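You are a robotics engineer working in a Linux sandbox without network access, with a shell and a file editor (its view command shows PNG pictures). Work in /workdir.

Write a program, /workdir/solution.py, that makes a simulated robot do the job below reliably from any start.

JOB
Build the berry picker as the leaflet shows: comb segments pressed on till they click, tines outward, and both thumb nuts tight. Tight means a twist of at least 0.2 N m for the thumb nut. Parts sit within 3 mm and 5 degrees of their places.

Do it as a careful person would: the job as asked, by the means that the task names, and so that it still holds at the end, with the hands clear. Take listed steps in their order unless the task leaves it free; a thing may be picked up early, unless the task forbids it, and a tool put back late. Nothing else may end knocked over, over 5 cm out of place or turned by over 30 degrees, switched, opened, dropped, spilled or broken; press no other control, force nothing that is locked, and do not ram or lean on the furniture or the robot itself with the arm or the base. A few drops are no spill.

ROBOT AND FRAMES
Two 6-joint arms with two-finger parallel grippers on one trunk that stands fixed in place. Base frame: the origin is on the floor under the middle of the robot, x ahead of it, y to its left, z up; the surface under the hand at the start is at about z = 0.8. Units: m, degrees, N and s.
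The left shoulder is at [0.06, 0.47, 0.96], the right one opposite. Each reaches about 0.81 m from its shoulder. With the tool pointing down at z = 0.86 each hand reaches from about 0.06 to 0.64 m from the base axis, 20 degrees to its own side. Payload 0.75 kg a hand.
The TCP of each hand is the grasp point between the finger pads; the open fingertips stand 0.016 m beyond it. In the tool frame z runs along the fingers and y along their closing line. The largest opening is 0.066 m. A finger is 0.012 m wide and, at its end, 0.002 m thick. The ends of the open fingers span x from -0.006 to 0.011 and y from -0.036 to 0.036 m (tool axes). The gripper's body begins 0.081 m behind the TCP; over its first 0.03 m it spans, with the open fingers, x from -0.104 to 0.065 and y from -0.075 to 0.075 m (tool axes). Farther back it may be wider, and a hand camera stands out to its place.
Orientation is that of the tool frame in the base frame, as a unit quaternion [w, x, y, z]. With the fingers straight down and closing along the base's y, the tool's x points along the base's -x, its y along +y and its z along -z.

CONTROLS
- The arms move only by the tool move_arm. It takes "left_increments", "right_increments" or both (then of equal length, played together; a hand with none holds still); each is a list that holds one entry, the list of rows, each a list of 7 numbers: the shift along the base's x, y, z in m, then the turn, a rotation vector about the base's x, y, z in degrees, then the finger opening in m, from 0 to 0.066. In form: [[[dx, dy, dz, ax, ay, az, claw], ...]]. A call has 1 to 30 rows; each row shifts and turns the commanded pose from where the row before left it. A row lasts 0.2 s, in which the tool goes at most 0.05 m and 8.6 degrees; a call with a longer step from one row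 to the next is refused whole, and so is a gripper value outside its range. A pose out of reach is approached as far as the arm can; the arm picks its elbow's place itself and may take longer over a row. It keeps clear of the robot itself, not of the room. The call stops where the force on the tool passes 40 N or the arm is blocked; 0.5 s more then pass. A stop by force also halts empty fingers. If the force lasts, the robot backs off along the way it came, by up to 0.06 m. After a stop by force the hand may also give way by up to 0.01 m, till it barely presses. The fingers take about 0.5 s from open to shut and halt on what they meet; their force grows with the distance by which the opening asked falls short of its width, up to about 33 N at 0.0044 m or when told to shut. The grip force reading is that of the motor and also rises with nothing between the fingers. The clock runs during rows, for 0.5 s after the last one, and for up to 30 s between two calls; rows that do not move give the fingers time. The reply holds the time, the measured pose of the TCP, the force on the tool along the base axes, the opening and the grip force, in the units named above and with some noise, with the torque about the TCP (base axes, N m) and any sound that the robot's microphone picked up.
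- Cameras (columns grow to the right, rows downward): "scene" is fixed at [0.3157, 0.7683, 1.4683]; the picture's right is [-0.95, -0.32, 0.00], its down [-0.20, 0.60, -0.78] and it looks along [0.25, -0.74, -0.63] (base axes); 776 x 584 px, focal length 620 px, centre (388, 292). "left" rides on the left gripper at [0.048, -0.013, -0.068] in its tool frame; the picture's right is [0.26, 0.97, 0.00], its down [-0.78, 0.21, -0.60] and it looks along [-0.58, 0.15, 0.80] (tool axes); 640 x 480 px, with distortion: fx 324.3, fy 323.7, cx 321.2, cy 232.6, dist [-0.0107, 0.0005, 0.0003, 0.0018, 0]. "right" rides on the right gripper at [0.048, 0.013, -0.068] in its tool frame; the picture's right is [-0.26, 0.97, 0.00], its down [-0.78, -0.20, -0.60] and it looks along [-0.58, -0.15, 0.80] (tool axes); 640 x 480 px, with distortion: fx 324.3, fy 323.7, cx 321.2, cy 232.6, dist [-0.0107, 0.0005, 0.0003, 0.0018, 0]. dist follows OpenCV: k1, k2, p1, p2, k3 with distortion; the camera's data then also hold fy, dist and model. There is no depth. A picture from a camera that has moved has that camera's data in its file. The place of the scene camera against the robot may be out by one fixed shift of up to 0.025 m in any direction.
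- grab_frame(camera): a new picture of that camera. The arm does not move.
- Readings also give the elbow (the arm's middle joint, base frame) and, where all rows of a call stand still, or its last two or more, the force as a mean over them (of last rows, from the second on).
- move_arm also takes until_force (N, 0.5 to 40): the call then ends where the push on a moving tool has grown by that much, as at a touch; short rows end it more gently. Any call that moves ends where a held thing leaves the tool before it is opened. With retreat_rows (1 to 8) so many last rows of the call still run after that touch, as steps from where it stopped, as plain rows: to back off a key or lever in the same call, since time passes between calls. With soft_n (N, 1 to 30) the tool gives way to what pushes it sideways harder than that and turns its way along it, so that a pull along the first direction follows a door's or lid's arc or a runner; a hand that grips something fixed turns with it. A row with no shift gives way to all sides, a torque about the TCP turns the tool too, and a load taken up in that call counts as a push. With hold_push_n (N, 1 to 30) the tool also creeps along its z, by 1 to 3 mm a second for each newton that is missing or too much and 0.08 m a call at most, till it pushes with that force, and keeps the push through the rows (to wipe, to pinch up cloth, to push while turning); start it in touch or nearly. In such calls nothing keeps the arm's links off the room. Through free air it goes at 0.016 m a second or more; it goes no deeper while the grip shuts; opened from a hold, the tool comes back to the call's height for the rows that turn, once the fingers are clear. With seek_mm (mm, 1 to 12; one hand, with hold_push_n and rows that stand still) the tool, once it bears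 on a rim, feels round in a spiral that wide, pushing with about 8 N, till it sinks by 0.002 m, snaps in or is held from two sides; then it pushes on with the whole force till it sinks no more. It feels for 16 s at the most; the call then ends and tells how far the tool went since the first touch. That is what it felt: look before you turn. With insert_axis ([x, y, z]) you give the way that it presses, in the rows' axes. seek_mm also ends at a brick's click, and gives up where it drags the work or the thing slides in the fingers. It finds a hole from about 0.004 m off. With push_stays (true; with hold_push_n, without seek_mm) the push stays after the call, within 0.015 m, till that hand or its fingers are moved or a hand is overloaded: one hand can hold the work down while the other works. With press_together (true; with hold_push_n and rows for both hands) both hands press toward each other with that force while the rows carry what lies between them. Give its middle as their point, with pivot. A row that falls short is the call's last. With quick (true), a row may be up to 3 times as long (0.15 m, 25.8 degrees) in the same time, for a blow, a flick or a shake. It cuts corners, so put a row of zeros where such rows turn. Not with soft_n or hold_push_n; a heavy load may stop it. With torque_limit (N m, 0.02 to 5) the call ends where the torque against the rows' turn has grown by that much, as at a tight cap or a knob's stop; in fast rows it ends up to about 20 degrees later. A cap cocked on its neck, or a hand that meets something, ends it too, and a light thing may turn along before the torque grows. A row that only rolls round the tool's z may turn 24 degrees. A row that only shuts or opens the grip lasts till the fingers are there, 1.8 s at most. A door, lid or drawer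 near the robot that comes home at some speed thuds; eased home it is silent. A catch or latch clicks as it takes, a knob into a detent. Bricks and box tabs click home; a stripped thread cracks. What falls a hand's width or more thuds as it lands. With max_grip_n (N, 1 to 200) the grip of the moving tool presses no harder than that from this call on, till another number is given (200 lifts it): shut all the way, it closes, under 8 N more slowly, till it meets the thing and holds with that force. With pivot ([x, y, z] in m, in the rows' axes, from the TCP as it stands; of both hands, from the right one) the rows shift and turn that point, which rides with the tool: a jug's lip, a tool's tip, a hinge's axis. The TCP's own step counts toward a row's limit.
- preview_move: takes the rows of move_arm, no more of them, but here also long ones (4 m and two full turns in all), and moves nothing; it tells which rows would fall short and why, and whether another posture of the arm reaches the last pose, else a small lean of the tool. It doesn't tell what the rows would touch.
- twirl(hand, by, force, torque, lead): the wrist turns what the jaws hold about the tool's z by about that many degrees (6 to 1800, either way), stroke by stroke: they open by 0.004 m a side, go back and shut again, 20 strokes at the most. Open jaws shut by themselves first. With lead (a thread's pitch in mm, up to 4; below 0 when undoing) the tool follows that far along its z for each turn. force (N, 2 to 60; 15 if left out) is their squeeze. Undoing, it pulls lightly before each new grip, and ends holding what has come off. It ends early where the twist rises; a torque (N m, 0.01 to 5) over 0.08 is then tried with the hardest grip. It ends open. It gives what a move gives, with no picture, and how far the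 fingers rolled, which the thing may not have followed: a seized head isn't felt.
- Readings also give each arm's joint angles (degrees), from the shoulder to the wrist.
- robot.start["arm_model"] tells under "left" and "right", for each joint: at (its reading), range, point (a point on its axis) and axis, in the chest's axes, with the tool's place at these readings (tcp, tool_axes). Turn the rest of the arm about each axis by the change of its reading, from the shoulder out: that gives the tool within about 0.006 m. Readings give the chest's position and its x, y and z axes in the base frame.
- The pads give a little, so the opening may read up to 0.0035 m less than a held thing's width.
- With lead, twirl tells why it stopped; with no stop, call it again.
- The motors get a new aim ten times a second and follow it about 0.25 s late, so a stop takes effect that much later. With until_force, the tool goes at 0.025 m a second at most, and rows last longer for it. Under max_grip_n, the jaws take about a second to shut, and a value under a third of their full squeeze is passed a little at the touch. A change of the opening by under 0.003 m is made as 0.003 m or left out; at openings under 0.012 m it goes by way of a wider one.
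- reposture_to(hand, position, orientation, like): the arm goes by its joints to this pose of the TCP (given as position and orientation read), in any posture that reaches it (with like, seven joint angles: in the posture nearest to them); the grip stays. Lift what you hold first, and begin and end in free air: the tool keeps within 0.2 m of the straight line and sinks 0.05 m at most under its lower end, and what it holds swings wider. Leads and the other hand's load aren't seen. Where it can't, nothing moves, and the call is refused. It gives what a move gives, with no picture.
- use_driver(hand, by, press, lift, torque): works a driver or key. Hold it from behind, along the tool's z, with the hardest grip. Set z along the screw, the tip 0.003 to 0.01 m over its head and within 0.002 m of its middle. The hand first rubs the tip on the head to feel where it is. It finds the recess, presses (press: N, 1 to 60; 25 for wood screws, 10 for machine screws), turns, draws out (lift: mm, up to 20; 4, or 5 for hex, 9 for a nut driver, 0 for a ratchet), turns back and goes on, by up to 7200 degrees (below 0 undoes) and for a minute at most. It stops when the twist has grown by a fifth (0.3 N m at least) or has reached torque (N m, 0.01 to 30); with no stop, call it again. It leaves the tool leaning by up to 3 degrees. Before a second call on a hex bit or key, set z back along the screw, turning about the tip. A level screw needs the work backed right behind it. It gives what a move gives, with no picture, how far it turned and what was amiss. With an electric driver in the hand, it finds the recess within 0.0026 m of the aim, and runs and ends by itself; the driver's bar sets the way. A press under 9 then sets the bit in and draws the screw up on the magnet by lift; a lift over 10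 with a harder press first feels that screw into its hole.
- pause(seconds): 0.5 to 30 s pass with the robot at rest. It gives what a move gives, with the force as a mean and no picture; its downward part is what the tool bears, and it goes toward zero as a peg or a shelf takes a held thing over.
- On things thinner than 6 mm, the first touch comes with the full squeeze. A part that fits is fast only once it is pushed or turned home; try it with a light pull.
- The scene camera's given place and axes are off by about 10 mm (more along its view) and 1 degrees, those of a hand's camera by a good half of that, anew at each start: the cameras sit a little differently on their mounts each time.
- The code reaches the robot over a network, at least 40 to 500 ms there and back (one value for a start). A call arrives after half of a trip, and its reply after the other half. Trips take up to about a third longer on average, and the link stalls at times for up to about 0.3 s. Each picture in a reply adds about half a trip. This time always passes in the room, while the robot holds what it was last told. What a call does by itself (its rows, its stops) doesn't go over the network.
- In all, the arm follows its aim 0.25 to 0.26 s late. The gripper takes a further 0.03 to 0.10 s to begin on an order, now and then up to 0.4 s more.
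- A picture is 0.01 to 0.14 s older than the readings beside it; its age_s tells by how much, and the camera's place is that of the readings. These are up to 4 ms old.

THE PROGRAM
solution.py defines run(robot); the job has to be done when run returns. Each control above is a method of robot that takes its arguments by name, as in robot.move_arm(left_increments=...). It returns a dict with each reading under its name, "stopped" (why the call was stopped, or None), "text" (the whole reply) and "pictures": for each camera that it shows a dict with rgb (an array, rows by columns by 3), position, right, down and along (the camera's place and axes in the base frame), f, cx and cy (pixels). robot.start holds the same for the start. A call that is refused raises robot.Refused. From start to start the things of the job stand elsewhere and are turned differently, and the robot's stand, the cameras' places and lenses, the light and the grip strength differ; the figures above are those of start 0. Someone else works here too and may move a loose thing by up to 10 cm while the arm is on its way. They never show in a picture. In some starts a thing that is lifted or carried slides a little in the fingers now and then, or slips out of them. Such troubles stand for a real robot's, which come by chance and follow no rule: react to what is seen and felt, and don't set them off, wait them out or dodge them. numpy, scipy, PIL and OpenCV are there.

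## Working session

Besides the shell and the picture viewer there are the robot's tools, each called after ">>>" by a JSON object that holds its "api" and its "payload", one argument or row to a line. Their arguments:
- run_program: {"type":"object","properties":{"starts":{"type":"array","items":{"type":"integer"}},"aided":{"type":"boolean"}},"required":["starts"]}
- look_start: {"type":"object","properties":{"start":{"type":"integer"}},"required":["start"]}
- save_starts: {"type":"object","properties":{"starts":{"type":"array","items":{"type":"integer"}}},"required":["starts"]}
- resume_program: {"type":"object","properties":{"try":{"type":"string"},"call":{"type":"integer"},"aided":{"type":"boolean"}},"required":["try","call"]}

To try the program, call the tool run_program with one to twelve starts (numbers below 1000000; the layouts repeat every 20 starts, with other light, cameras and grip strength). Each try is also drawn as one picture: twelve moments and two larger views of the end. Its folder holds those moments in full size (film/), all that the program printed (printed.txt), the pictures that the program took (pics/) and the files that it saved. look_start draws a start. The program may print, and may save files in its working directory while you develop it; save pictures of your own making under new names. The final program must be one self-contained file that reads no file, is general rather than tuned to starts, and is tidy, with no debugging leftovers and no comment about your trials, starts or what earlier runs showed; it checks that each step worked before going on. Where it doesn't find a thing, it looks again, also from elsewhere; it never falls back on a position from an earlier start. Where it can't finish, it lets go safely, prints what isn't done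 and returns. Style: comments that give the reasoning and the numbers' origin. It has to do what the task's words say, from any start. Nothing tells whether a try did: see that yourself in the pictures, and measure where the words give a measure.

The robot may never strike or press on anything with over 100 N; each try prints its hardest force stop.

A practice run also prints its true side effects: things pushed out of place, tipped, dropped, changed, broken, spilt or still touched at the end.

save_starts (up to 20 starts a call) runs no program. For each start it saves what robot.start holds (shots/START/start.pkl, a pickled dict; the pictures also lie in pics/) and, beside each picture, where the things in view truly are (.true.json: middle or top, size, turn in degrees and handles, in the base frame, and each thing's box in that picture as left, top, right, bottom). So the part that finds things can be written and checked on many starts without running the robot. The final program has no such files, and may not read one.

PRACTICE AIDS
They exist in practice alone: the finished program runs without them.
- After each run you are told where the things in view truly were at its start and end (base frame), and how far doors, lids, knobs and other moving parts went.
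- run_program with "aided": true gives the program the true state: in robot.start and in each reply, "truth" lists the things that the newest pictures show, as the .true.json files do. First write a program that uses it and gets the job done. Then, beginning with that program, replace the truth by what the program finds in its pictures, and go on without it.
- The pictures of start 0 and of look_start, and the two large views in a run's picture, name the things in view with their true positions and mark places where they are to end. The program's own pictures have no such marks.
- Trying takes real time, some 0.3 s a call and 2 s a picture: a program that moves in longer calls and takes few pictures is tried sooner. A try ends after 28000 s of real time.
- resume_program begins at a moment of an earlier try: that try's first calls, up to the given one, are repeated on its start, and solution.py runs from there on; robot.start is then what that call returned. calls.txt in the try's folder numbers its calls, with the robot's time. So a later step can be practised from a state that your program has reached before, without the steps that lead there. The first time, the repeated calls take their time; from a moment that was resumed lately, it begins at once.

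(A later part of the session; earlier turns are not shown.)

View /workdir/runs/049_start3013/pics/396_scene.png

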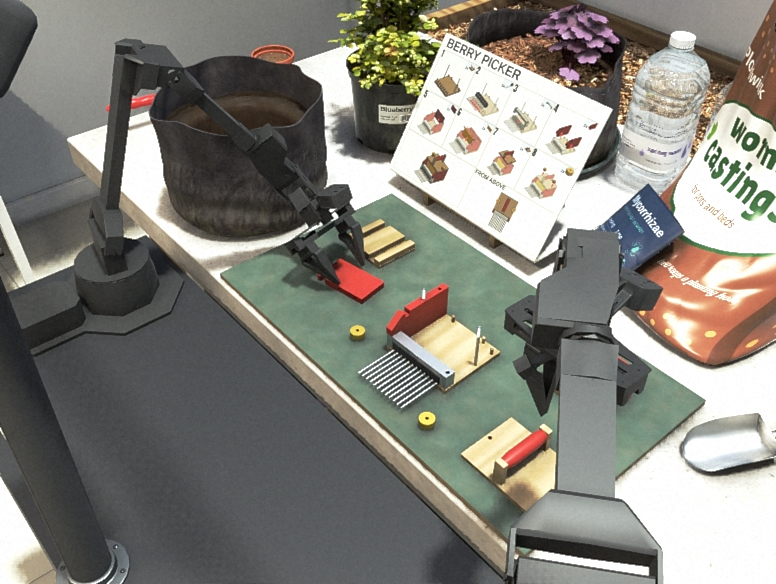

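View /workdir/runs/049_start3013/pics/395_left.png

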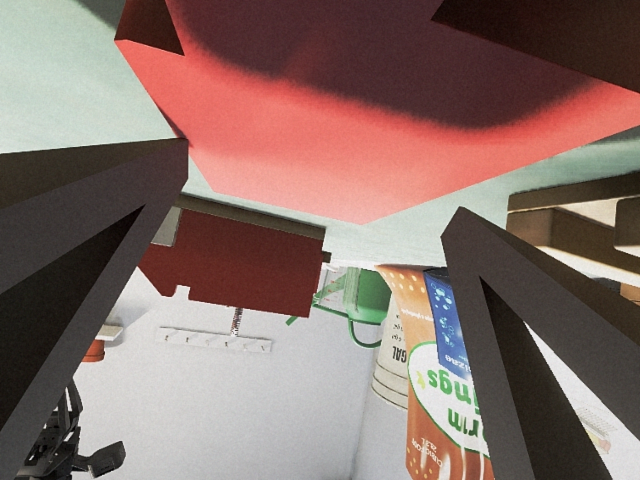

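```bash
cd /workdir; cat src/d_arm.py; cat runs/049_start3013/log.txt | head -80
```

```text
# ---------------------------------------------------------------------------
# The arms. Joints are (waist, shoulder, elbow, forearm roll, wrist pitch, tool roll).
# Poses are kept in the work frame: that of the picker's floor where it was first seen.
# ---------------------------------------------------------------------------
UPPER = np.array([0.06, 0.0, 0.3])      # shoulder to elbow at rest, from arm_model
FOREARM, HAND = 0.3, 0.1998             # elbow to wrist, wrist to TCP
DOWN = np.diag([-1.0, 1.0, -1.0])       # the tool pointing down, its camera toward the robot
TIP = np.array([3.3, 0, 16]) * MM       # middle of the fingertips' edge in the tool frame
OPEN = 0.066
PITCH_MOST, ROLL_MOST = 124 * DEG, 173 * DEG    # the wrist's ranges end at 126 and 175 degrees
# A joint's aim has to lead it by the sag to carry the arm, and by the band on top of that to
# overcome its friction. Measured by stepping the arms to and fro, with the wrist 0.5 m out;
# the shoulder's figures grow with that distance, by the last two (per m).
SAG = np.array([0, -1.24, -0.52, 0, 0, 0]) * DEG
BAND = np.array([0.35, 0.70, 0.43, 0.12, 0.14, 0.26]) * DEG
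SAG_GROWTH, BAND_GROWTH = -3.2 * DEG, 1.4 * DEG
STIFFNESS = np.array([75, 150, 185, 38, 40, 25])    # N m for a radian of lead, from the same steps
# What is unknown about an arm before it has seen anything, as standard deviations after the
# manual's figures: six joint zeros, the camera's place on the hand, the robot's place.
ARM_DOUBT = np.r_[np.array([1, 1, 1, 2.5, 2.5, 4]) * DEG, [7 * MM] * 3, [0.6 * DEG] * 3,
                  np.array([15, 15, 8]) * MM, np.array([0.4, 0.4, 2]) * DEG]
# What these 18 numbers leave unexplained of a well-seen pose.
ARM_NOISE = spread(0.3, 0.1)


def finger_pieces(gap):
    """Corners (mm, tool frame) of the fingers' blades and of their thick roots."""
    blade = [(x, y, 16) for x in (-1.7, 8.3) for y in (0, 1.6)]
    neck = [(x, y, -25) for x in (-16.4, 16.4) for y in (4.1, 19.7)]
    root = [(x, y, z) for x in (-26, 26) for y in (4.1, 30) for z in (-43, -81)]
    return [(np.array(piece) + (0, gap / MM / 2, 0)) * (1, side, 1)
            for piece in (blade + neck, neck + root) for side in (-1, 1)]


def make_blades(gap):
    s = Shape()
    for piece in finger_pieces(gap)[:2]:
        s.lump(piece, BLACK, pitch=1.5)
    return s.done()


@functools.lru_cache(None)
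def make_hand(gap):
    """All that rides with the tool, as one hand's camera shows the other hand."""
    s = Shape()
    for piece in finger_pieces(gap):
        s.lump(piece, BLACK, pitch=4)
    s.box((-30, 27), (-75, 75), (-102, -81), BLACK, 8)       # the fingers' rail
    s.box((27, 64), (-25, 25), (-88, -60), BLACK, 8)         # the camera on its stalk
    s.box((-104, -30), (-23, 23), (-135, -97), BLACK, 8)     # the bracket opposite
    s.box((-32, 32), (-32, 32), (-230, -102), BLACK, 15)     # the wrist
    return s.done()


def glide(A, B, shift=10 * MM, turn=4 * DEG):
    """Poses on the straight way from A to B, in steps no longer than given."""
    way, swing = B[:3, 3] - A[:3, 3], rotvec(B @ inv(A))
    count = int(max(np.linalg.norm(way) / shift, np.linalg.norm(swing) / turn)) + 1
    return np.array([pose(A[:3, 3] + way * s, rot(swing * s) @ A[:3, :3])
                     for s in np.arange(1, count + 1) / count])


def joint_line(a, b):
    """Rows from a to b at about 0.2 m/s."""
    count = int(np.max(np.abs(b - a) / (np.array([4, 4, 5, 7, 7, 8]) * DEG))) + 1
    return list(np.linspace(a, b, count + 1)[1:])


class Trouble(Exception):
    """A step that did not work."""


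class Missing(Trouble):
    """Marks a part as lost, so that it is searched for before the next attempt."""

    def __init__(self, part, what='is not where it was'):
        super().__init__('the %s %s' % (NAMES.get(part.kind, part.kind), what))
        part.lost = True


class Arm:
    def __init__(self, robot, name):
        self.robot, self.name = robot, name
        self.sign = -1 if name == 'left' else 1
        start = robot.start
        self.shoulder = np.add(start['chest position'], start['arm_model'][name]['point'][1])
        self.base = np.eye(4)
        self.errors, self.doubt, self.sightings = np.zeros(18), np.diag(ARM_DOUBT ** 2), []
        self.grip, self.load, self.carry = OPEN, None, None
        self.pressed = self.clicked = False     # whether the load has met the picker, and clicked
        self.hold = self.taken = None       # the load's pose in the tool frame: now, and when it was taken
        self.park = self.solve(pose((0.22, -self.sign * 0.33, 1.12), DOWN))     # high, by its own shoulder
        self.take_readings(start)
        self.mount = inv(self.chain(self.q)) @ Picture(start['pictures'][name]).told
        # The joints' aims, the way each last moved (-1, 0, 1), and the lead that was found missing.
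        self.aim, self.way, self.bias = self.q, np.zeros(6), np.zeros(6)
        self.shunned = []       # postures in which the present step has gone wrong

    # ----- kinematics -----
    def chain(self, q, joints=False):
        """The tool's pose for joint angles q as the motors reckon it (and elbow and wrist)."""
        upper = rot(Z * self.sign * q[0]) @ rot(Y * q[1])
        fore = upper @ rot(Y * q[2])
        wrist = fore @ rot(Z * self.sign * q[3]) @ rot(Y * q[4])
        elbow_at = self.shoulder + upper @ UPPER
        wrist_at = elbow_at + fore[:, 2] * FOREARM
        T = pose(wrist_at + wrist[:, 2] * HAND, wrist @ rot(Z * self.sign * q[5]))
        return (T, elbow_at, wrist_at) if joints else T

    def solve(self, T):
        """The inverse of chain, elbow up; T may be a stack of poses."""
        w = T[..., :3, 3] - HAND * T[..., :3, 2] - self.shoulder
        upper, crank = np.linalg.norm(UPPER), np.arctan2(UPPER[0], UPPER[2])
        heading = np.arctan2(w[..., 1], w[..., 0])
        bend = np.arccos(np.clip(((w ** 2).sum(-1) - upper ** 2 - FOREARM ** 2) / (2 * upper * FOREARM), -1, 1))
        lift = (np.arctan2(np.hypot(w[..., 0], w[..., 1]), w[..., 2])
                - np.arctan2(FOREARM * np.sin(bend), upper + FOREARM * np.cos(bend)))
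        fore = Rotation.from_euler('ZY', np.stack([heading, lift + bend], -1).reshape(-1, 2)).as_matrix()
        M = np.swapaxes(fore, 1, 2).reshape(T[..., :3, :3].shape) @ T[..., :3, :3]
        return np.stack([self.sign * heading, lift - crank, bend + crank,
                         self.sign * np.arctan2(M[..., 1, 2], M[..., 0, 2]),
                         np.arccos(np.clip(M[..., 2, 2], -1, 1)),
                         self.sign * np.arctan2(M[..., 2, 1], -M[..., 2, 0])], -1)

    def footing(self, errors=None):
        """The robot's base frame in the work frame."""
        return nudge(np.eye(4), (self.errors if errors is None else errors)[12:]) @ self.base

    def tool_at(self, q, errors=None):
        """Where the tool truly is when the motors read q."""
        errors = self.errors if errors is None else errors
        return self.footing(errors) @ self.chain(q + errors[:6])

    def lens(self, errors=None):
        """Where the camera truly is in the tool frame."""
        return nudge(self.mount, (self.errors if errors is None else errors)[6:12])

    def joints_for(self, T):
        return self.solve(inv(self.footing()) @ T) - self.errors[:6]

    @property
    def tool(self):
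        return self.tool_at(self.q)

    # ----- learning the arm's errors from pictures -----
    def expect(self, q, T, errors=None):
        """A pose in the camera's axes: of the work frame at joint angles q, else of the tool."""
        camera = self.lens(errors) if q is None else self.tool_at(q, errors) @ self.lens(errors)
        return inv(camera) @ T

    def slopes(self, q, T):
        here = self.expect(q, T)
        return np.array([between(here, self.expect(q, T, self.errors + step)) for step in np.eye(18) * 1e-5]).T / 1e-5

    def doubt_of(self, q, T):
        J = self.slopes(q, T)
        return J @ self.doubt @ J.T + ARM_NOISE

    def learn(self, q, T, found):
        """Takes in that a thing at the known pose T was found thus in a picture."""
        damp = np.linalg.inv(np.eye(6) + found.info @ ARM_NOISE)
        self.sightings.append((q, T, found.T, damp @ found.info, damp @ found.pull))
        for _ in range(3):
            info = np.diag(ARM_DOUBT ** -2.0)
            pull = -info @ self.errors
            for q, T, seen, weight, lean in self.sightings:
                J = self.slopes(q, T)
                info += J.T @ weight @ J
                pull += J.T @ (lean - weight @ between(seen, self.expect(q, T)))
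            self.doubt = np.linalg.inv(info)
            self.errors = self.errors + self.doubt @ pull

    # ----- moving -----
    def aim_for(self, q, way):
        farther = np.hypot(*(self.chain(q, joints=True)[2] - self.shoulder)[:2]) - 0.5
        aim = q + SAG + way * BAND + self.bias
        aim[1] += farther * (SAG_GROWTH + way[1] * BAND_GROWTH)
        aim[4] = min(aim[4], PITCH_MOST)
        return aim

    def take_readings(self, reply):
        w, x, y, z = reply[self.name + '_orientation']
        self.q = self.solve(pose(reply[self.name + '_position'], Rotation.from_quat([x, y, z, w]).as_matrix()))
        self.gap = reply[self.name + '_finger_gap']
        self.reply = self.listen(reply)

    def listen(self, reply):
        sounds = reply.get('text', '').partition('heard')[2]
        self.clicked |= 'snap' in sounds or 'click' in sounds
        return reply

    def check_load(self):
        """Even the thinnest part, the gate, keeps the fingers 3 mm apart."""
        if self.load and self.gap < 1.2 * MM:
            part, self.load, self.grip = self.load, None, 0.02
            part.T = self.tool @ self.hold
            raise Missing(part, 'has slipped out of the fingers')

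    def anchor(self, q):
        """Goes to q by absolute pose, after which the commanded pose is known exactly."""
        T = self.chain(q)
        x, y, z, w = Rotation.from_matrix(T[:3, :3]).as_quat()
        try:
            self.take_readings(self.robot.reposture_to(
                hand=self.name, position=T[:3, 3].tolist(), orientation=[w, x, y, z],
                like=np.insert(q / DEG, 2, 0).tolist()))
            self.aim = np.array(q)
            if self.reply['stopped']: say('ANCHOR STOPPED', brief(self.reply))
        except self.robot.Refused as e:
            say('ANCHOR REFUSED', e)
            self.play([q] * 2)
        self.way = np.zeros(6)
        self.check_load()

    def play(self, aims):
        """Sends joint aims as rows; tells whether all of them were played."""
        rows, last = [], self.chain(self.aim)
        for T in map(self.chain, aims):
            for step in glide(last, T, 49 * MM, 8.5 * DEG):
                rows.append([*(step[:3, 3] - last[:3, 3]), *rotvec(step @ inv(last)) / DEG, self.grip])
                last = step
        rows = np.round(rows, 6).tolist()
        for i in range(0, len(rows), 30):
            try:
                self.take_readings(self.robot.move_arm(**{self.name + '_increments': [rows[i:i + 30]]}))
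                cut_short = self.reply['stopped'] or any('out of reach' in key for key in self.reply)
                if cut_short: say('STOPPED', brief(self.reply), self.reply[self.name + '_wrist_force'])
            except self.robot.Refused as e:
                say('REFUSED', e)
                cut_short = True
            if cut_short:
                self.aim = self.q
                return False
        self.aim = np.array(aims[-1])
        return True

    def send(self, aims):
        """Like play. A stop leaves the commanded pose unknown, so the arm is anchored where it is."""
        played = self.play(aims)
        if not played:
            self.anchor(self.aim_for(self.q, np.zeros(6)))
        self.check_load()
        return played

    def jacobian(self, q, point=(0, 0, 0)):
        """How a point of the tool shifts and the tool turns, in the work frame, with each joint."""
        here = self.tool_at(q)
        near = [self.tool_at(q + step) for step in np.eye(6) * 1e-5]
        return np.array([np.r_[apply(T, point) - apply(here, point), rotvec(T @ inv(here))] for T in near]).T / 1e-5

    def aims_along(self, path):
        last, aims = self.q, []
        for q in path:
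            moves = np.abs(q - last) > 0.05 * DEG
            self.way = np.where(moves, np.sign(q - last), self.way)
            last = np.where(moves, q, last)
            aims.append(self.aim_for(last, self.way))
        return aims

    def follow(self, path, rest=1):
        """Takes the joints along a path, each aim leading by the joint's band."""
        aims = self.aims_along(path)
        return self.send(aims + aims[-1:] * rest)

    def line(self, T, shift=15 * MM, turn=6 * DEG, rest=1):
        return self.follow(self.joints_for(glide(self.tool, T, shift, turn)), rest)

    def ramp(self, T, point, drift=(0, 0), roll=0.03 * DEG):
        """The way down to T, as a function that gives the tool's pose at a height above it.

        A joint at rest may be anywhere within its band, but one that slides trails its aim by a
        known amount. So the tool also tilts a little as it comes down, about a point of its own,
        just enough to keep the waist and the elbow sliding (by roll and 0.06 degrees a mm).
        drift is a sideways offset for each unit of height, to pass a neighbour."""
        J, up = self.jacobian(self.joints_for(T), point), np.r_[drift, 1]
        plain = np.linalg.solve(J, np.r_[up, 0, 0, 0])
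        rates = plain[0] + np.copysign(roll / MM, plain[0]), min(plain[2], -0.06 * DEG / MM)
        tilt = J[3:] @ np.linalg.solve(np.vstack([J[[0, 1, 2, 5]], np.eye(6)[[0, 2]]]), np.r_[up, 0, rates])
        pivot = apply(T, point)

        def at(height):
            turn = rot(tilt * max(height, 0))
            return pose(pivot - turn @ pivot + (up if height > 0 else Z) * height, turn) @ T
        return at

    def sliding(self, ramp):
        return np.sign(self.joints_for(ramp(1 * MM)) - self.joints_for(ramp(3 * MM)))

    def poise(self, ramp, height):
        """Goes to a height on a ramp. Rows add up small errors, so it ends by absolute pose."""
        top = ramp(height)
        if np.linalg.norm(top[:3, 3] - self.tool[:3, 3]) > 4 * MM:
            self.line(top, shift=8 * MM, rest=0)
        self.anchor(self.aim_for(self.joints_for(top), -self.sliding(ramp)))

    def step_down(self, ramp, height):
        """A step of about a centimetre down a ramp. Made in one go, it repeats to 0.3 mm;
        in slow rows the joints would stick and slip."""
        self.anchor(self.aim_for(self.joints_for(ramp(height)), self.sliding(ramp)))
        self.way = self.sliding(ramp)

    def ease_down(self, ramp, top, bottom):
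        """Down a ramp at 15 mm/s, to set a part on what will bear it."""
        self.way = self.sliding(ramp)
        aims = [self.aim_for(self.joints_for(ramp(h)), self.way)
                for h in np.linspace(top, bottom, int(abs(top - bottom) / (3 * MM)) + 2)]
        return self.send(aims + aims[-1:] * 2)

    def adapt(self, T, gain=0.7):
        """After a free slide to T. Some of the miss is chance, so not all of it is made good."""
        if abs(self.tool[2, 3] - T[2, 3]) < 6 * MM:
            self.bias = np.clip(self.bias + gain * (self.joints_for(T) - self.q), -1.5 * DEG, 1.5 * DEG)

    def lead_for(self, q, force, point):
        """What the aims need to press straight down. A command that merely lay lower would push
        sideways as well, so each joint gets the lead for its share of the load."""
        return self.jacobian(q, point)[:3].T @ (-Z * force) / STIFFNESS

    def push(self, force, point):
        """Presses down from where the tool is."""
        lead = self.lead_for(self.q, force, point)
        self.way = np.where(np.abs(lead) > 0.2 * BAND, np.sign(lead), 0)
        return self.send(np.linspace(self.aim, self.aim_for(self.q, self.way) + lead, 4)[[1, 2, 3, 3, 3]])

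    def bear_along(self, path, force, point):
        """Like follow, but pressing down all the way."""
        return self.send([aim + self.lead_for(q, force, point) for q, aim in zip(path, self.aims_along(path))])

    def relax(self):
        self.way = np.zeros(6)
        return self.send(np.linspace(self.aim, self.aim_for(self.q, self.way), 3)[[1, 2, 2]])

    # ----- seeing -----
    def photo(self):
        picture = Picture(self.listen(self.robot.grab_frame(camera=self.name))['pictures'][self.name])
        picture.q, picture.gap = self.solve(picture.told @ inv(self.mount)), self.gap
        picture.arm, picture.camera = self, self.tool_at(picture.q) @ self.lens()
        self.mask_fingers(picture)
        return picture

    def mask_fingers(self, picture, margin=3):
        mask = np.zeros(picture.free.shape, np.uint8)
        for piece in finger_pieces(picture.gap):
            # Points all over the piece, as some of its corners lie behind the lens.
            share = np.linspace(0, 1, 9)[:, None, None, None]
            points = apply(inv(self.lens()), (piece * share + piece[:, None] * (1 - share)).reshape(-1, 3) * MM)
            points = points[points[:, 2] > 6 * MM]
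            pixels = points[:, :2] / points[:, 2:] * picture.f + picture.centre
            cv2.fillConvexPoly(mask, cv2.convexHull(np.round(pixels).astype(np.int32)), 1)
        picture.free = cv2.dilate(mask, np.ones((2 * margin + 1,) * 2, np.uint8)) == 0

11:48:44
time_s: 713.4
left_position: [0.4145, 0.2727, 0.8506]
left_orientation: [0.315, 0.539, 0.736, -0.263]
left_wrist_force: [4.7, 0.0, 16.9]
left_moment: [-0.24, 0.67, -0.1]
left_finger_gap: 0.0659
left_gripper_force: 0.1
left_joint angles: [9.3, 17.8, 0.0, 126.7, 78.0, 44.6, -127.0]
left_elbow: [0.2071, 0.4462, 1.227]
right_position: [0.2199, -0.3296, 1.1197]
right_orientation: [-0.001, 0.0, 1.0, 0.0]
right_wrist_force: [-0.6, 0.3, 0.1]
right_moment: [-0.09, 0.02, -0.02]
right_finger_gap: 0.0302
right_gripper_force: 0.0
right_joint angles: [41.2, -26.3, 0.0, 104.0, 0.1, 102.5, 41.2]
right_elbow: [-0.0001, -0.5233, 1.255]
chest position: [-0.0001, -0.0001, 0.9598]
chest axes: [[1.0, 0.0, 0.0002], [0.0, 1.0, 0.0001], [-0.0002, -0.0001, 1.0]]
part in tool [16.92 -5.51 15.11]
  [pic 0 call 2]
HALT 8 45
  [pic 1 call 8]
   fit side 0.94 n69/69 [-0.7 -0.1 -0.4 -0.1 -0.1 -0.1]
  [pic 2 call 10]
   fit side 0.87 n102/102 [-0.7 -0.1  0.2  0.1 -0.1  0.2]
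   hover [ 0.53  1.17 -0.52 -0.37  0.16  0.11] [1.9, 1.0, 4.5] [-0.05 -0.09  0.05  0.07 -0.34 -0.17]
   at part [-0.04 -0.22  0.21  0.28  0.19  0.21] [2.7, 1.3, 4.0] [ 0.06  0.05 -0.21 -0.59  0.1   0.37]
HALT 15 45
  [pic 3 call 17]
   fit side 0.94 n67/67 [ 0.7 -0.2 -0.  -0.1  0.1 -0.2]
  [pic 4 call 19]
   fit side 0.94 n88/88 [ 0.  -0.3 -0.1 -0.  -0.1  0.1]
   hover [ 0.49  1.21 -0.25 -0.32  0.01  0.23] [1.5, 0.4, 4.1] [-0.09  0.02  0.02  0.23 -0.23 -0.48]
   at part [ 0.05  0.39 -0.38  0.27  0.22 -0.14] [1.5, 0.6, 3.5] [-0.04  0.03 -0.31 -0.79  0.17  0.87]
HALT 8 -45
  [pic 5 call 26]
   fit side 0.27 n146/146 [ 0.6  0.  -0.5  0.   0.1 -0.1]
Traceback (most recent call last):
  File "solution.py", line 2780, in run
    try: f(robot)
         ~^^^^^^^
  File "solution.py", line 2832, in run
    b.go(a, a.park); b.go(a, raised(a, a.joints_for(tool), tool[2, 3] + 55 * MM)); b.sight_loose(a, a.photo(), p, 4.0)
                                                                                   ~~~~~~~~~~~~~^^^^^^^^^^^^^^^^^^^^^^
  File "solution.py", line 1684, in sight_loose
    raise Missing(part)
<run_path>.Missing: the side is not where it was
```

```bash
cd /workdir; cat src/h_act.py
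```

```text
# ---------------------------------------------------------------------------
# Handling: picking, putting down, building in and tightening.
# ---------------------------------------------------------------------------
RAMP, HOVER = 17 * MM, 5 * MM       # above an entry: where the slide down begins, and its last halt
# A nut slides onto its rod till it is 6 mm above the plate; the thread is M6.
NUT_TRAVEL, NUT_PITCH = 6 * MM, 1 * MM
NUT_LIFT = 1.5 * MM                 # keeps the leaning fingertips off the plate
NUT_PUSH = 3                        # N, so that the thread catches and the floor stays put
# N m: a twist that stands out from the joints' friction, the 0.2 asked for with a margin for
# that friction, and about the most that the pads pass on before they slip.
SEATING_TWIST, TIGHT_TWIST, FULL_TWIST = 0.14, 0.26, 0.32


class Handler(Bench):
    misses = 0      # picks that have failed in a row

    def squeeze(self, arm, opening):
        arm.grip = min(round(opening, 3), OPEN)
        arm.send([arm.aim] * 2)

    def has_hold(self, arm, grasp):
        """The pads give, so the opening reads up to 3.5 mm less than the part's width."""
        return -4 * MM < arm.gap - grasp.width < 2 * MM

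    def come_down(self, arm, part, in_part, halt, aside, feels):
        """Looks at a part from just above it and lowers the open fingers round it, with a halt at
        which the arm's miss is made good. Returns the tool's pose that the grasp calls for."""
        arm.line(arm.ramp(part.T @ in_part, TIP)(halt + 12 * MM), shift=10 * MM, rest=2)
        tool = self.sight_loose(arm, arm.photo(), part, 1.5) @ in_part
        # Both tips are to reach the board, although a lying gate slopes by some 3 degrees on its axle.
        if feels and abs(tool[2, 1]) < 5 * DEG:
            level = rot(np.cross(Z, tool[:3, 1]) * tool[2, 1]) @ tool[:3, :3]
            tool = pose(apply(tool, TIP) - level @ TIP - Z * 1.5 * MM, level)
        ramp = arm.ramp(shifted(tool, tool[:3, 1] * aside), TIP)
        arm.poise(ramp, halt + 12 * MM)
        arm.step_down(ramp, halt)
        say('   hover', between(ramp(halt), arm.tool) / SC, arm.reply[arm.name + '_wrist_force'], (arm.q - arm.joints_for(ramp(halt))) / DEG)
        arm.adapt(ramp(halt))
        arm.step_down(ramp, 0)
        say('   at part', between(ramp(0), arm.tool) / SC, arm.reply[arm.name + '_wrist_force'], (arm.q - arm.joints_for(ramp(0))) / DEG)
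        return tool

    def take_hold(self, part, carry):
        """Looks at a part from two heights, comes down on it and shuts the fingers."""
        arm, grasp = carry.arm, carry.grasp
        tool = carry.start @ grasp.T
        in_part = inv(part.T) @ tool
        arm.grip = OPEN
        self.go(arm, raised(arm, arm.joints_for(tool), tool[2, 3] + 55 * MM))
        self.sight_loose(arm, arm.photo(), part, 4.0)
        arm.grip = grasp.opening
        # Tines and a lying gate are only 4 to 5 mm high, so the tips feel for the board.
        feels = grasp.price > MAKESHIFT or (part.kind == 'gate' and rest_of(part).quarters)
        # A lying side or back leaves the open fingers 2 mm each. So they halt clear above it, and if
        # one of them lands on it all the same, they try a little to either side.
        halt, asides = (15, (0, 0, 1.5, -1.5, 3, -3)) if grasp.width > OPEN - 8 * MM else (8, (0,))
        for aside in asides:
            tool = self.come_down(arm, part, in_part, halt * MM, aside * MM, feels)
            if arm.tool[2, 3] - tool[2, 3] < 4 * MM:
                break
        else:
            raise Missing(part, 'is not met by the fingers as it should be')
        if feels:
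            arm.push(2.5, TIP)
        self.squeeze(arm, 0.0)
        say('   gap', arm.gap, grasp.width)
        if not self.has_hold(arm, grasp):
            self.squeeze(arm, max(grasp.opening, arm.gap + 8 * MM))
            raise Missing(part, 'is not between the fingers')
        # The pads have drawn the part into their middle and turned it square to them.
        pads = pose(apply(inv(grasp.T), grasp.point))
        slid = between(pads, inv(arm.tool) @ tool @ pads) * (1, 0, 1, 0, 1, 0)
        arm.load, arm.carry, arm.pressed = part, carry, False
        arm.hold = arm.taken = nudge(pads, slid) @ inv(grasp.T @ pads)

    def lift(self, arm, rise):
        """Straight up, as far as the arm reaches; a held part that is on the picker comes clear of its pegs."""
        if arm.load and room(arm.load.shape, arm.tool @ arm.hold, [self.floor, *self.built()]) < 10 * MM:
            clear = (SEATS[arm.load.kind][0][2] + WAYS_IN[arm.load.kind][0][1]) * MM
            rise = max(rise, clear - apply(arm.tool @ arm.hold, arm.load.shape.hull)[:, 2].min())
        while rise > 0 and arm.joints_for(shifted(arm.tool, Z * rise))[2] < ELBOW_LEAST - 8 * DEG:
            rise -= 3 * MM
        if rise > 0:
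            arm.line(shifted(arm.tool, Z * rise), shift=6 * MM, rest=2)

    def pick(self, part, carry):
        say('carry', part.kind, carry.arm.name, round(carry.cost, 1), 'lean', carry.grasp.lean, carry.start[:3, 3], carry.end[:3, 3])
        self.misses += 1
        self.take_hold(part, carry)
        self.misses = 0
        self.lift(carry.arm, STOPOVER_RISE)
        self.sight_load(carry.arm, carry.arm.photo())

    def let_go(self, arm):
        self.squeeze(arm, arm.gap + 11 * MM)
        arm.line(shifted(arm.tool, Z * 40 * MM), shift=8 * MM)

    def drag(self, arm, way):
        """Slides what the fingers grip over the board, bearing on it lightly.
        Returns the shift and turn that the hand has made."""
        before = arm.tool
        arm.line(shifted(before, way - Z * 3 * MM), shift=6 * MM, rest=2)
        arm.relax()
        say('   DRAG', way / MM, (arm.tool[:3, 3] - before[:3, 3]) / MM)
        return flat(*arm.tool[:2, 3], 0, yaw_of(arm.tool @ inv(before))) @ flat(*-before[:2, 3], 0)

    def touch(self, arm, tool, corner):
        """Sets the shut fingertips down on something."""
        self.squeeze(arm, 0.0)
        ramp = arm.ramp(tool, corner)
        arm.poise(ramp, RAMP)
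        arm.ease_down(ramp, RAMP, -2 * MM)

    def push_out(self, part):
        """A part that no hand can grip where it lies is pushed into the open by the fingertips."""
        way, (arm, tool, corner) = plan_pushing(self.arms, part, self.board, self.besides(part), self.chance)
        say('DRAW OUT', part.kind, arm.name, apply(tool, corner) / MM, way / MM)
        arm.grip = 0.02
        self.go(arm, arm.joints_for(shifted(tool, Z * STOPOVER_RISE)))
        self.touch(arm, tool, corner)
        arm.push(2.5, corner)
        arm.bear_along(arm.joints_for(glide(arm.tool, shifted(arm.tool, way), 5 * MM)), 2.5, corner)
        say('   PUSHED TO', apply(arm.tool, corner) / MM, arm.reply[arm.name + '_wrist_force'])
        arm.relax()
        arm.line(shifted(arm.tool, -tool[:3, 2] * 15 * MM), shift=5 * MM)
        self.lift(arm, 30 * MM)
        self.find_again(part)

    def check_reach(self, arm, tool):
        """A part that has turned in the fingers may call for a pose that the plan did not foresee."""
        q = arm.joints_for(tool)
        too_near = arm_room(arm, q, round(arm.gap, 3), self.besides()) < -3 * MM
        if too_near or q[2] < ELBOW_LEAST - 6 * DEG or q[4] > PITCH_MOST or abs(q[5]) > ROLL_MOST:
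            raise Trouble('the %s sits too crooked in the fingers' % arm.load.kind)

    def put_down(self, arm, T, anyhow=False):
        """Sets the held part down at T. With anyhow it lets go also where the part is borne too
        early, and leaves it to be examined."""
        part = arm.load
        self.check_reach(arm, T @ inv(arm.hold))
        self.go(arm, arm.joints_for(shifted(T @ inv(arm.hold), Z * STOPOVER_RISE)))
        self.sight_load(arm, arm.photo())
        tool = T @ inv(arm.hold)
        self.check_reach(arm, tool)
        ramp = arm.ramp(tool, TIP)
        arm.poise(ramp, RAMP)
        arm.ease_down(ramp, RAMP, -3 * MM)
        say('   put down', between(tool, arm.tool) / SC)
        if arm.tool[2, 3] - tool[2, 3] > 6 * MM and not anyhow:
            raise Trouble('the %s meets something before it is down' % part.kind)
        arm.relax()
        reached = arm.tool @ arm.hold
        part.T = pose(np.r_[reached[:2, 3], T[2, 3]], rot(Z * yaw_of(reached @ inv(T))) @ T[:3, :3])
        part.lost, arm.load = anyhow, None
        self.let_go(arm)

    def set_aside(self, arm):
        """Puts the held part on whatever free spot suits the way it sits in the fingers."""
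        for rest in rests_of(arm.load.kind):
            spots, prices = free_spots(rest, self.board.T, self.besides() + self.spaces())
            spots = (spots[:, None] @ twins(arm.load.kind)[:None if rest.quarters else 1]).reshape(-1, 4, 4)
            tools = spots @ inv(arm.hold)
            costs = (strain(arm, tools, 85 * DEG) + 5 * np.repeat(prices, len(spots) // max(len(prices), 1))
                     + 3 * np.linalg.norm(tools[:, :3, 3] - arm.tool[:3, 3], axis=1) + self.chance.random(len(spots)))
            for i in np.argsort(costs)[:min(np.isfinite(costs).sum(), 500)]:
                if arm_room(arm, arm.joints_for(tools[i]), round(arm.gap + 12 * MM, 3), self.besides()) > 0:
                    return self.put_down(arm, spots[i], anyhow=True)
        raise Trouble('there is no place to put the %s down' % arm.load.kind)

    def gauge(self, arm, seat, sure=False):
        """Looks at the held part and the floor in one picture, so that the arm's errors drop out.
        Returns the tool's pose that brings the part to its seat. Down among its like a part may not
        stand out, so it has to be seen only if sure is set."""
        picture = arm.photo()
        if not self.sight_load(arm, picture) and sure:
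            raise Trouble('the %s is not to be seen in the fingers' % arm.load.kind)
        return self.sight_floor(arm, picture) @ seat @ inv(arm.hold)

    def holds_fast(self, arm):
        """Tries a comb with a light pull. One that is on its studs takes the floor along, and is set down again."""
        low = arm.tool
        arm.relax()
        arm.line(shifted(low, Z * 18 * MM), shift=6 * MM, rest=2)
        picture, shape, A = arm.photo(), self.assembly(), adjoint(arm.carry.seat)
        stays, follows = (self.sight(arm, picture, shape, T, doubt, [self.floor, *self.built()]).score for T, doubt in (
            (self.floor.T, lying_doubt(self.floor.T, 3, 1.5)),
            (arm.tool @ inv(low) @ self.floor.T, A @ spread(2, (1.5, 5, 1.5)) @ A.T)))
        say('   TUG stays %.2f follows %.2f' % (stays, follows))
        if follows > max(stays, FAIR_FIT):
            arm.line(low, shift=4 * MM, rest=2)
            return True
        return False

    def press_for_click(self, arm, point):
        """Presses ever harder, as a push fit takes up to 25 N; tells whether it has clicked."""
        for force in range(12, 29, 4):
            if arm.clicked or not arm.push(force, point):
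                break
            say('   push', force, apply(arm.tool, point) / MM, arm.reply[arm.name + '_wrist_force'], brief(arm.reply))
        return arm.clicked

    def press_on_top(self, comb):
        """For a comb that is on its studs but has not clicked: fingers that hold it by its ends may
        catch on its neighbour, so the shut fingers press on its top."""
        short = 5 * MM      # where a comb stops before it clicks
        top = apply(comb.T, Z * (comb.shape.high[2] + short))
        touch = plan_touch(self.arms, [top], self.besides(comb))
        if not touch:
            raise Trouble('no finger gets at the top of the comb')
        arm, tool, corner = touch
        on_floor, arm.grip, arm.clicked = inv(self.floor.T) @ tool, OPEN, False
        self.go(arm, arm.joints_for(shifted(tool, Z * STOPOVER_RISE)))
        tool = self.sight_floor(arm, arm.photo()) @ on_floor
        self.touch(arm, tool, corner)
        comb.fast = self.press_for_click(arm, corner) or apply(arm.tool - tool, corner)[2] < 1.5 * MM - short
        say('   ON TOP', arm.name, comb.fast, apply(arm.tool - tool, corner) / MM)
        arm.relax()
        self.lift(arm, 40 * MM)
        if not comb.fast:
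            raise Trouble('the comb does not click')

    def press_home(self, arm, seat, seated):
        """Takes a part that is threaded on all the way down; tells whether it has got there."""
        kind, point = arm.load.kind, apply(arm.hold, arm.carry.grasp.point)
        if kind == 'comb':
            if not (self.press_for_click(arm, point) or self.holds_fast(arm)):
                raise Trouble('the comb has missed its studs')
            return True
        above = arm.tool[2, 3] - seated[2, 3]
        if kind != 'nut':
            arm.ease_down(arm.ramp(shifted(seated, Z * above), TIP), 0, -above - 4 * MM)
        say('   seat', (arm.tool[:3, 3] - seated[:3, 3]) / MM, arm.reply[arm.name + '_wrist_force'], brief(arm.reply))
        if kind != 'gate':
            arm.push(5, point)
        off = apply(arm.tool - self.gauge(arm, seat), point)
        say('   SEATED', kind, off / MM)
        return off[2] < 3.5 * MM + NUT_TRAVEL * (kind == 'nut')

    def thread(self, arm, seat, seated, stage):
        """Brings the held part's holes over their pegs and a few mm down onto them, at its last
        stage all the way. seated is the tool's pose for the seat; its latest figure is returned."""
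        kind = arm.load.kind
        entry, points = (np.array(figures) * MM for figures in ENTRIES[kind][stage])
        # Combs stand 1 mm apart, so each comes down aslant from its free side.
        neighbours = [p.seat[:2, 3] for p in self.built() if p.kind == kind == 'comb']
        drift = self.floor.T[:2, :2] @ unit(seat[:2, 3] - np.mean(neighbours, 0)) / 4 if neighbours else (0, 0)

        def ramp():
            middle = apply(arm.hold, points.mean(0))
            return arm.ramp(shifted(seated, Z * entry + offset), middle, drift, 0 if stage else 0.03 * DEG)

        def miss(height):
            return apply(arm.tool @ arm.hold, points) - apply(ramp()(height) @ arm.hold, points)

        # A comb that has missed is soon askew in the fingers, and is better taken anew.
        for attempt in range(3 if kind == 'comb' else 6):
            # After two misses the aim spirals outward; the pegs' tips guide a hole from 1.5 mm off.
            offset = rot(Z * 2.4 * attempt) @ X * 0.7 * MM * np.sqrt(max(attempt - 1, 0))
            for loop in range(4):
                self.check_reach(arm, seated)
                arm.poise(ramp(), RAMP)
                arm.step_down(ramp(), HOVER)
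                arm.adapt(ramp()(HOVER))
                say('   hover', miss(HOVER).mean(0) / MM, rotvec(arm.tool @ inv(ramp()(HOVER))) / DEG)
                if loop and miss(HOVER)[:, 2].mean() > 8 * MM:
                    raise Trouble('the %s is held up on its way in' % kind)
                seated = self.gauge(arm, seat)
                off = miss(HOVER)
                say('   miss', (off / MM).round(1).tolist())
                if np.linalg.norm(off[:, :2], axis=1).max() < 1.3 * MM and -2.5 * MM < off[:, 2].min() < 8 * MM:
                    break
            arm.step_down(ramp(), 0)
            arm.ease_down(ramp(), 0, -6 * MM)
            arm.pressed = True
            for force in (6, 9) if kind == 'comb' else (3,):     # a comb's holes are a close fit
                if miss(0)[:, 2].mean() > -3.5 * MM:
                    arm.push(force, apply(arm.hold, points.mean(0)))
            say('   ENTRY', kind, attempt, 'loops', loop + 1, 'sunk', (-miss(0) / MM).round(1).tolist(), arm.reply[arm.name + '_wrist_force'], brief(arm.reply))
            # On the pegs' tips a part sinks by about 1 mm; once it is on them, by 4 mm or more.
            *aside, height = miss(0).mean(0)
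            is_on = height < -2.5 * MM
            if kind == 'comb':
                is_on = arm.clicked or (is_on and np.hypot(*aside) < 2.5 * MM) or self.holds_fast(arm)
            elif is_on:
                # The hand also sinks when the part turns in the fingers, which only a picture tells.
                seated = self.gauge(arm, seat)
                say('   CHECK', (-miss(0) / MM).round(1).tolist())
                is_on = miss(0)[:, 2].max() < -1.8 * MM and miss(0)[:, 2].mean() < -3 * MM
            if is_on and (stage + 1 < len(ENTRIES[kind]) or self.press_home(arm, seat, seated)):
                return seated
        raise Trouble('the %s does not go on' % kind)

    def build_in(self, arm, place):
        """Brings the held part to its place on the floor and presses it home."""
        kind, seat = arm.load.kind, arm.carry.seat
        twin, arm.clicked = inv(place) @ seat, False
        self.check_reach(arm, self.floor.T @ seat @ inv(arm.hold))
        self.go(arm, arm.joints_for(way_in(kind, self.floor.T @ place, twin @ inv(arm.hold))[0]))
        seated = self.gauge(arm, seat, sure=True)
        if len(WAYS_IN[kind]) > 1:
            self.check_reach(arm, seated)
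            way = way_in(kind, seated @ arm.hold @ inv(twin), twin @ inv(arm.hold))
            arm.anchor(arm.aim_for(arm.joints_for(way[0]), np.zeros(6)))
            for T in way:
                arm.line(T, shift=6 * MM, turn=4 * DEG, rest=2)
                say('   way in', between(T, arm.tool) / SC, arm.reply[arm.name + '_wrist_force'])
        for stage in range(len(ENTRIES[kind])):
            seated = self.thread(arm, seat, seated, stage)
        if kind != 'gate':
            arm.relax()

    def inspect(self, arm, part):
        """Checks that a part which the hand has let go of sits within 3 mm and 5 degrees of its seat."""
        # From between the fingers the gate is seen edge on, so it is looked at from the front.
        picture = part.kind == 'gate' and self.look_aslant(arm, 0.16, 45, 62, apply(part.T, Z * 0.04)) or arm.photo()
        guess = arm.expect(picture.q, self.sight_floor(arm, picture) @ part.seat)
        if part.kind == 'comb':     # its click tells
            return
        others = self.in_the_way(arm, picture, part.shape, guess, [part])
        play = spread((0.7, 2.0 if part.kind == 'gate' else 0.7, 0.7), 0.7)
        home, off = (fit(picture, part.shape, guess, doubt, others) for doubt in (play, spread((1.5, 1.5, 5), 3)))
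        way = between(guess, off.T)
        say('   INSPECT', part.kind, '%.2f %.2f n%d' % (home.score, off.score, home.count), between(guess, home.T) / SC, way / SC)
        far = np.linalg.norm(apply(off.T - guess, part.shape.middle)) > 3 * MM or np.linalg.norm(way[3:]) > 5 * DEG
        if max(home.score, off.score) < FAIR_FIT or (far and off.score > home.score + 0.2):
            part.seat, part.T = None, nudge(part.T, way)
            raise Missing(part, 'does not sit in its place')

    def tighten(self, nut):
        """Runs a nut down its rod in long strokes, then pulls it tight in a short one."""
        seat = pose(np.r_[nut.seat[:2, 3], SEATS['nut'][0][2] * MM])
        plan = plan_strokes(self.arms, self.floor.T @ shifted(seat, Z * NUT_LIFT), self.besides(nut))
        if plan is None:
            raise Trouble('no hand can turn the nut')
        arm, grasp, first, last = plan
        say('strokes', arm.name, grasp.lean, first / DEG, last / DEG)
        point, floor, began = apply(inv(grasp.T), grasp.point), self.floor.T, self.floor.T
        short = (first + last) / 2 + np.linspace(17.5, -17.5, 8) * DEG
        angle = short[0]

        def path(end, rise=0.0):
            """Joint angles for a swing from the present angle. The hand follows the nut only half
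            of its way down, so that it ends well clear of the plate."""
            nonlocal angle
            height = NUT_LIFT + (nut.seat[2, 3] - seat[2, 3]) / 2 + rise
            angles, angle = np.linspace(angle, end, int(abs(end - angle) / (7.5 * DEG)) + 2)[1:], end
            return arm.joints_for(np.array([floor @ seat @ flat(0, 0, height, a) @ grasp.T for a in angles]))

        def turn_to(end, push):
            """Returns the twist about the rod. It is taken from the moment about the tool's own
            axis, as the last joint has the least friction."""
            qs = path(end)
            if not arm.bear_along(qs, push, point):
                raise Trouble('the hand was stopped at the nut')
            axis = arm.chain(arm.q)[:3, 2]
            say('      turn %.0f tool %.2f up %.2f' % (end / DEG, arm.reply[arm.name + '_moment'] @ axis / axis[2], arm.reply[arm.name + '_moment'][2]), arm.gap, arm.reply[arm.name + '_wrist_force'], between(arm.tool_at(qs[-1]), arm.tool) / SC)
            return arm.reply[arm.name + '_moment'] @ axis / axis[2]

        def stroke(angles, enough):
            """Grips, turns through the angles till the twist is enough, and lets go. Returns the twist."""
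            nonlocal floor
            arm.follow(path(angles[0], 1 * MM), rest=0)
            arm.anchor(arm.aims_along(path(angle))[0])
            floor = self.sight_floor(arm, arm.photo())
            nut_report(self, arm)
            if abs(between(began, floor)[5]) > 8 * DEG:
                raise Missing(self.floor, 'has turned with the nut')
            arm.grip = 0.0
            arm.follow(path(angle), rest=0)
            if not self.has_hold(arm, grasp):
                raise Trouble('the fingers missed the nut')
            peak = 0.0
            for end in angles[1:]:
                nut.turns += (angle - end) / (2 * np.pi)
                peak = max(peak, turn_to(end, NUT_PUSH) - idle)
                if peak > enough:
                    break
            say('   STROKE total %.2f peak %.2f' % (nut.turns, peak), arm.reply[arm.name + '_gripper_force'], brief(arm.reply))
            nut.seat = shifted(seat, Z * max(NUT_TRAVEL - nut.turns * NUT_PITCH, 0))
            arm.relax()
            self.squeeze(arm, NUT_OPENING)
            return peak

        arm.grip = NUT_OPENING
        self.go(arm, path(angle, 35 * MM)[0])
        floor = self.sight_floor(arm, arm.photo())
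        arm.line(arm.tool_at(path(angle, 4 * MM)[0]), shift=8 * MM, rest=0)
        arm.anchor(arm.aims_along(path(angle))[0])
        idle = np.mean([turn_to(end, 0) for end in short[1:7]][1:])     # what the open hand reads
        twist, pulls = 0.0, 0
        while nut.turns < 9 and pulls < 5:
            if twist > SEATING_TWIST:
                twist = stroke(short, FULL_TWIST)
                pulls += twist > SEATING_TWIST
                if twist > TIGHT_TWIST:
                    nut.fast = True
                    print('The thumb nut is tight, at about %.2f N m.' % twist)
                    nut_report(self, arm)
                    self.lift(arm, 40 * MM)
                    return self.sight_floor(arm, arm.photo())    # the last pull may have turned the picker
            else:
                # For the last two turns the twist is read every 20 degrees.
                pieces = 1 if nut.turns < 4 else round((first - last) / (20 * DEG))
                twist = stroke(np.linspace(first, last, pieces + 1), SEATING_TWIST)
        raise Trouble('the nut does not get tight')

    def gate_offset(self, gate):
        """How far the gate hangs off the middle, as seen from the front, under the handle plate.
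        In the shade there a middling fit counts too, once a second look agrees with it."""
        target = apply(gate.T, Z * 30 * MM)
        arm, eye, offsets = self.arm_for(target), self.floor.T[:3, :3] @ (-0.13, 0, 0.1), []
        for _ in range(4):
            picture = self.look(arm, target, eye + self.chance.uniform(-0.01, 0.01, 3))
            if not picture:
                continue
            guess = arm.expect(picture.q, self.sight_floor(arm, picture) @ gate.seat)
            found = fit(picture, SHAPES['flap'], guess, spread((1.2, 2, 0.1), (0.2, 1, 0.3)))
            note('GATE', found, between(guess, found.T))
            report(self)
            depth, offset = between(guess, found.T)[:2]
            if found.score > FAIR_FIT and abs(depth) < 4.5 * MM and abs(offset) < 6 * MM:
                if found.score > GOOD_FIT + 0.1 or any(abs(offset - other) < 0.6 * MM for other in offsets):
                    return offset
                offsets.append(offset)
        raise Trouble('the gate is not to be made out')

    def push_axle(self, gate, y):
        """Pushes an end of the gate's axle inward with a corner of the shut fingertips, till that is at y."""
        side = np.sign(y)
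        turn, corner = rot(-X * side * 45 * DEG) @ rot(-Z * side * 90 * DEG) @ DOWN, TIP - X * 5 * MM
        home = pose(apply(gate.seat, Z * 48.5 * MM + Y * y) - turn @ corner, turn)
        arm = min(self.arms, key=lambda arm: strain(arm, self.floor.T @ home))
        beside, arm.grip = shifted(home, Y * side * 12 * MM), OPEN
        self.go(arm, arm.joints_for(self.floor.T @ shifted(beside, (Y * side * 20 + Z * 40) * MM)))
        floor = self.sight_floor(arm, arm.photo())
        self.squeeze(arm, 0.0)
        ramp = arm.ramp(floor @ beside, corner)
        arm.poise(ramp, RAMP)
        arm.step_down(ramp, 0)
        say('   BESIDE', arm.name, apply(inv(floor) @ arm.tool, corner) / MM)
        arm.line(floor @ home, shift=3 * MM, rest=2)
        say('   FLUSH', apply(inv(floor) @ arm.tool, corner) / MM, arm.reply[arm.name + '_wrist_force'])
        arm.line(floor @ beside, shift=5 * MM)
        self.lift(arm, 50 * MM)

    def settle_gate(self, gate):
        """While the nuts are turned, the gate starts to swing and creeps along its axle, where it has
        over 3 mm of play either way. A push to just past the middle puts an end to both."""
        reach = 67.2 * MM       # the leaning tips meet a centred axle at about 68 mm
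        offset = self.gate_offset(gate)
        for _ in range(5):
            self.push_axle(gate, np.copysign(reach, offset))
            before, offset = offset, self.gate_offset(gate)
            centred = abs(offset) < 1.8 * MM
            if centred and abs(offset - before) > 0.4 * MM:
                gate.fast = True
                return print('The gate hangs %.1f mm off the middle.' % abs(offset / MM))
            too_far = not centred and offset * before < 0
            reach += 0.5 * MM if too_far else -0.5 * MM
        raise Trouble('the gate hangs off the middle')
```

```bash
cd /workdir; ls keep/047_start3013 | head; sed -n 336,352p keep/047_start3013/calls.txt | cut -c1-400; cat w/r20.py
```

```text
calls.txt
film
film.png
pics
printed.txt
solution.py
336 691.7 s move_arm
337 692.9 s reposture_to
338 695.8 s move_arm
339 697.4 s move_arm
340 698.9 s move_arm
341 701.2 s move_arm
342 706.4 s move_arm
343 706.8 s grab_frame
344 709.1 s move_arm
345 709.6 s grab_frame
346 710.9 s reposture_to
347 712.1 s reposture_to
348 713.4 s reposture_to
349 716.1 s move_arm
350 722.6 s move_arm
351 723.0 s grab_frame
352 725.3 s move_arm


@quiet
def run(robot):
    robot = Tap(robot); n = int(os.getcwd().split('start')[-1]); print(time.strftime('%H:%M:%S')); print(robot.start['text'])
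    st = pickle.load(open(f'/workdir/w/st_{n}.pkl', 'rb'))
    b = BENCH[0] = Builder.__new__(Builder); b.robot = robot; b.arms = []; b.chance = np.random.default_rng(0)
    for d in st['arms']:
        a = Arm.__new__(Arm); a.__dict__.update(d); a.robot = robot; a.q = a.aim = a.park; a.reply = dict(time_s=0); b.arms.append(a)
    b.parts = [Part(k, T) for k, T in st['parts'] if k not in ('comb', 'bar', 'side')]; b.floor, b.board = b.parts[:2]; b.F = pose((.425, .055, .815))
    for kind, count in (('comb', 6), ('bar', 1), ('side', 1)):
        for seat in b.free_seats(kind)[:count]:
            p = Part(kind, seat); p.seat, p.fast = seat, True; b.parts.append(p)
    b.move_floor(flat(-.015, -.038, 0, 2 * DEG)); b.floor_seen = b.floor.T
    a = b.arms[0]; a.take_readings(robot.pause(seconds=0.5))
    p = Part('side', pickle.load(open('/workdir/w/side3013.pkl', 'rb'))); b.parts.append(p)
    print('part in tool', apply(inv(a.tool) @ p.T, p.shape.middle) / MM); a.photo(); robot.grab_frame(camera='scene')
    a.anchor(a.aim_for(a.q, np.zeros(6))); b.withdraw()
    for halt in (8, 15, 8, 15, 8, 15):
        if halt == 8:
            c = plan_righting(b.arms, b.station(p), b.board.T, b.spaces()); tool = c.start @ c.grasp.T; ip = inv(p.T) @ tool
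        print('HALT', halt, c.grasp.lean); a.grip = OPEN
        b.go(a, a.park); b.go(a, raised(a, a.joints_for(tool), tool[2, 3] + 55 * MM)); b.sight_loose(a, a.photo(), p, 4.0)
        for k in range(3):
            t = b.come_down(a, p, ip, halt * MM, 0, False)
            if a.tool[2, 3] - t[2, 3] < 4 * MM: break
        b.withdraw(); a.shunned = [a.q]
```

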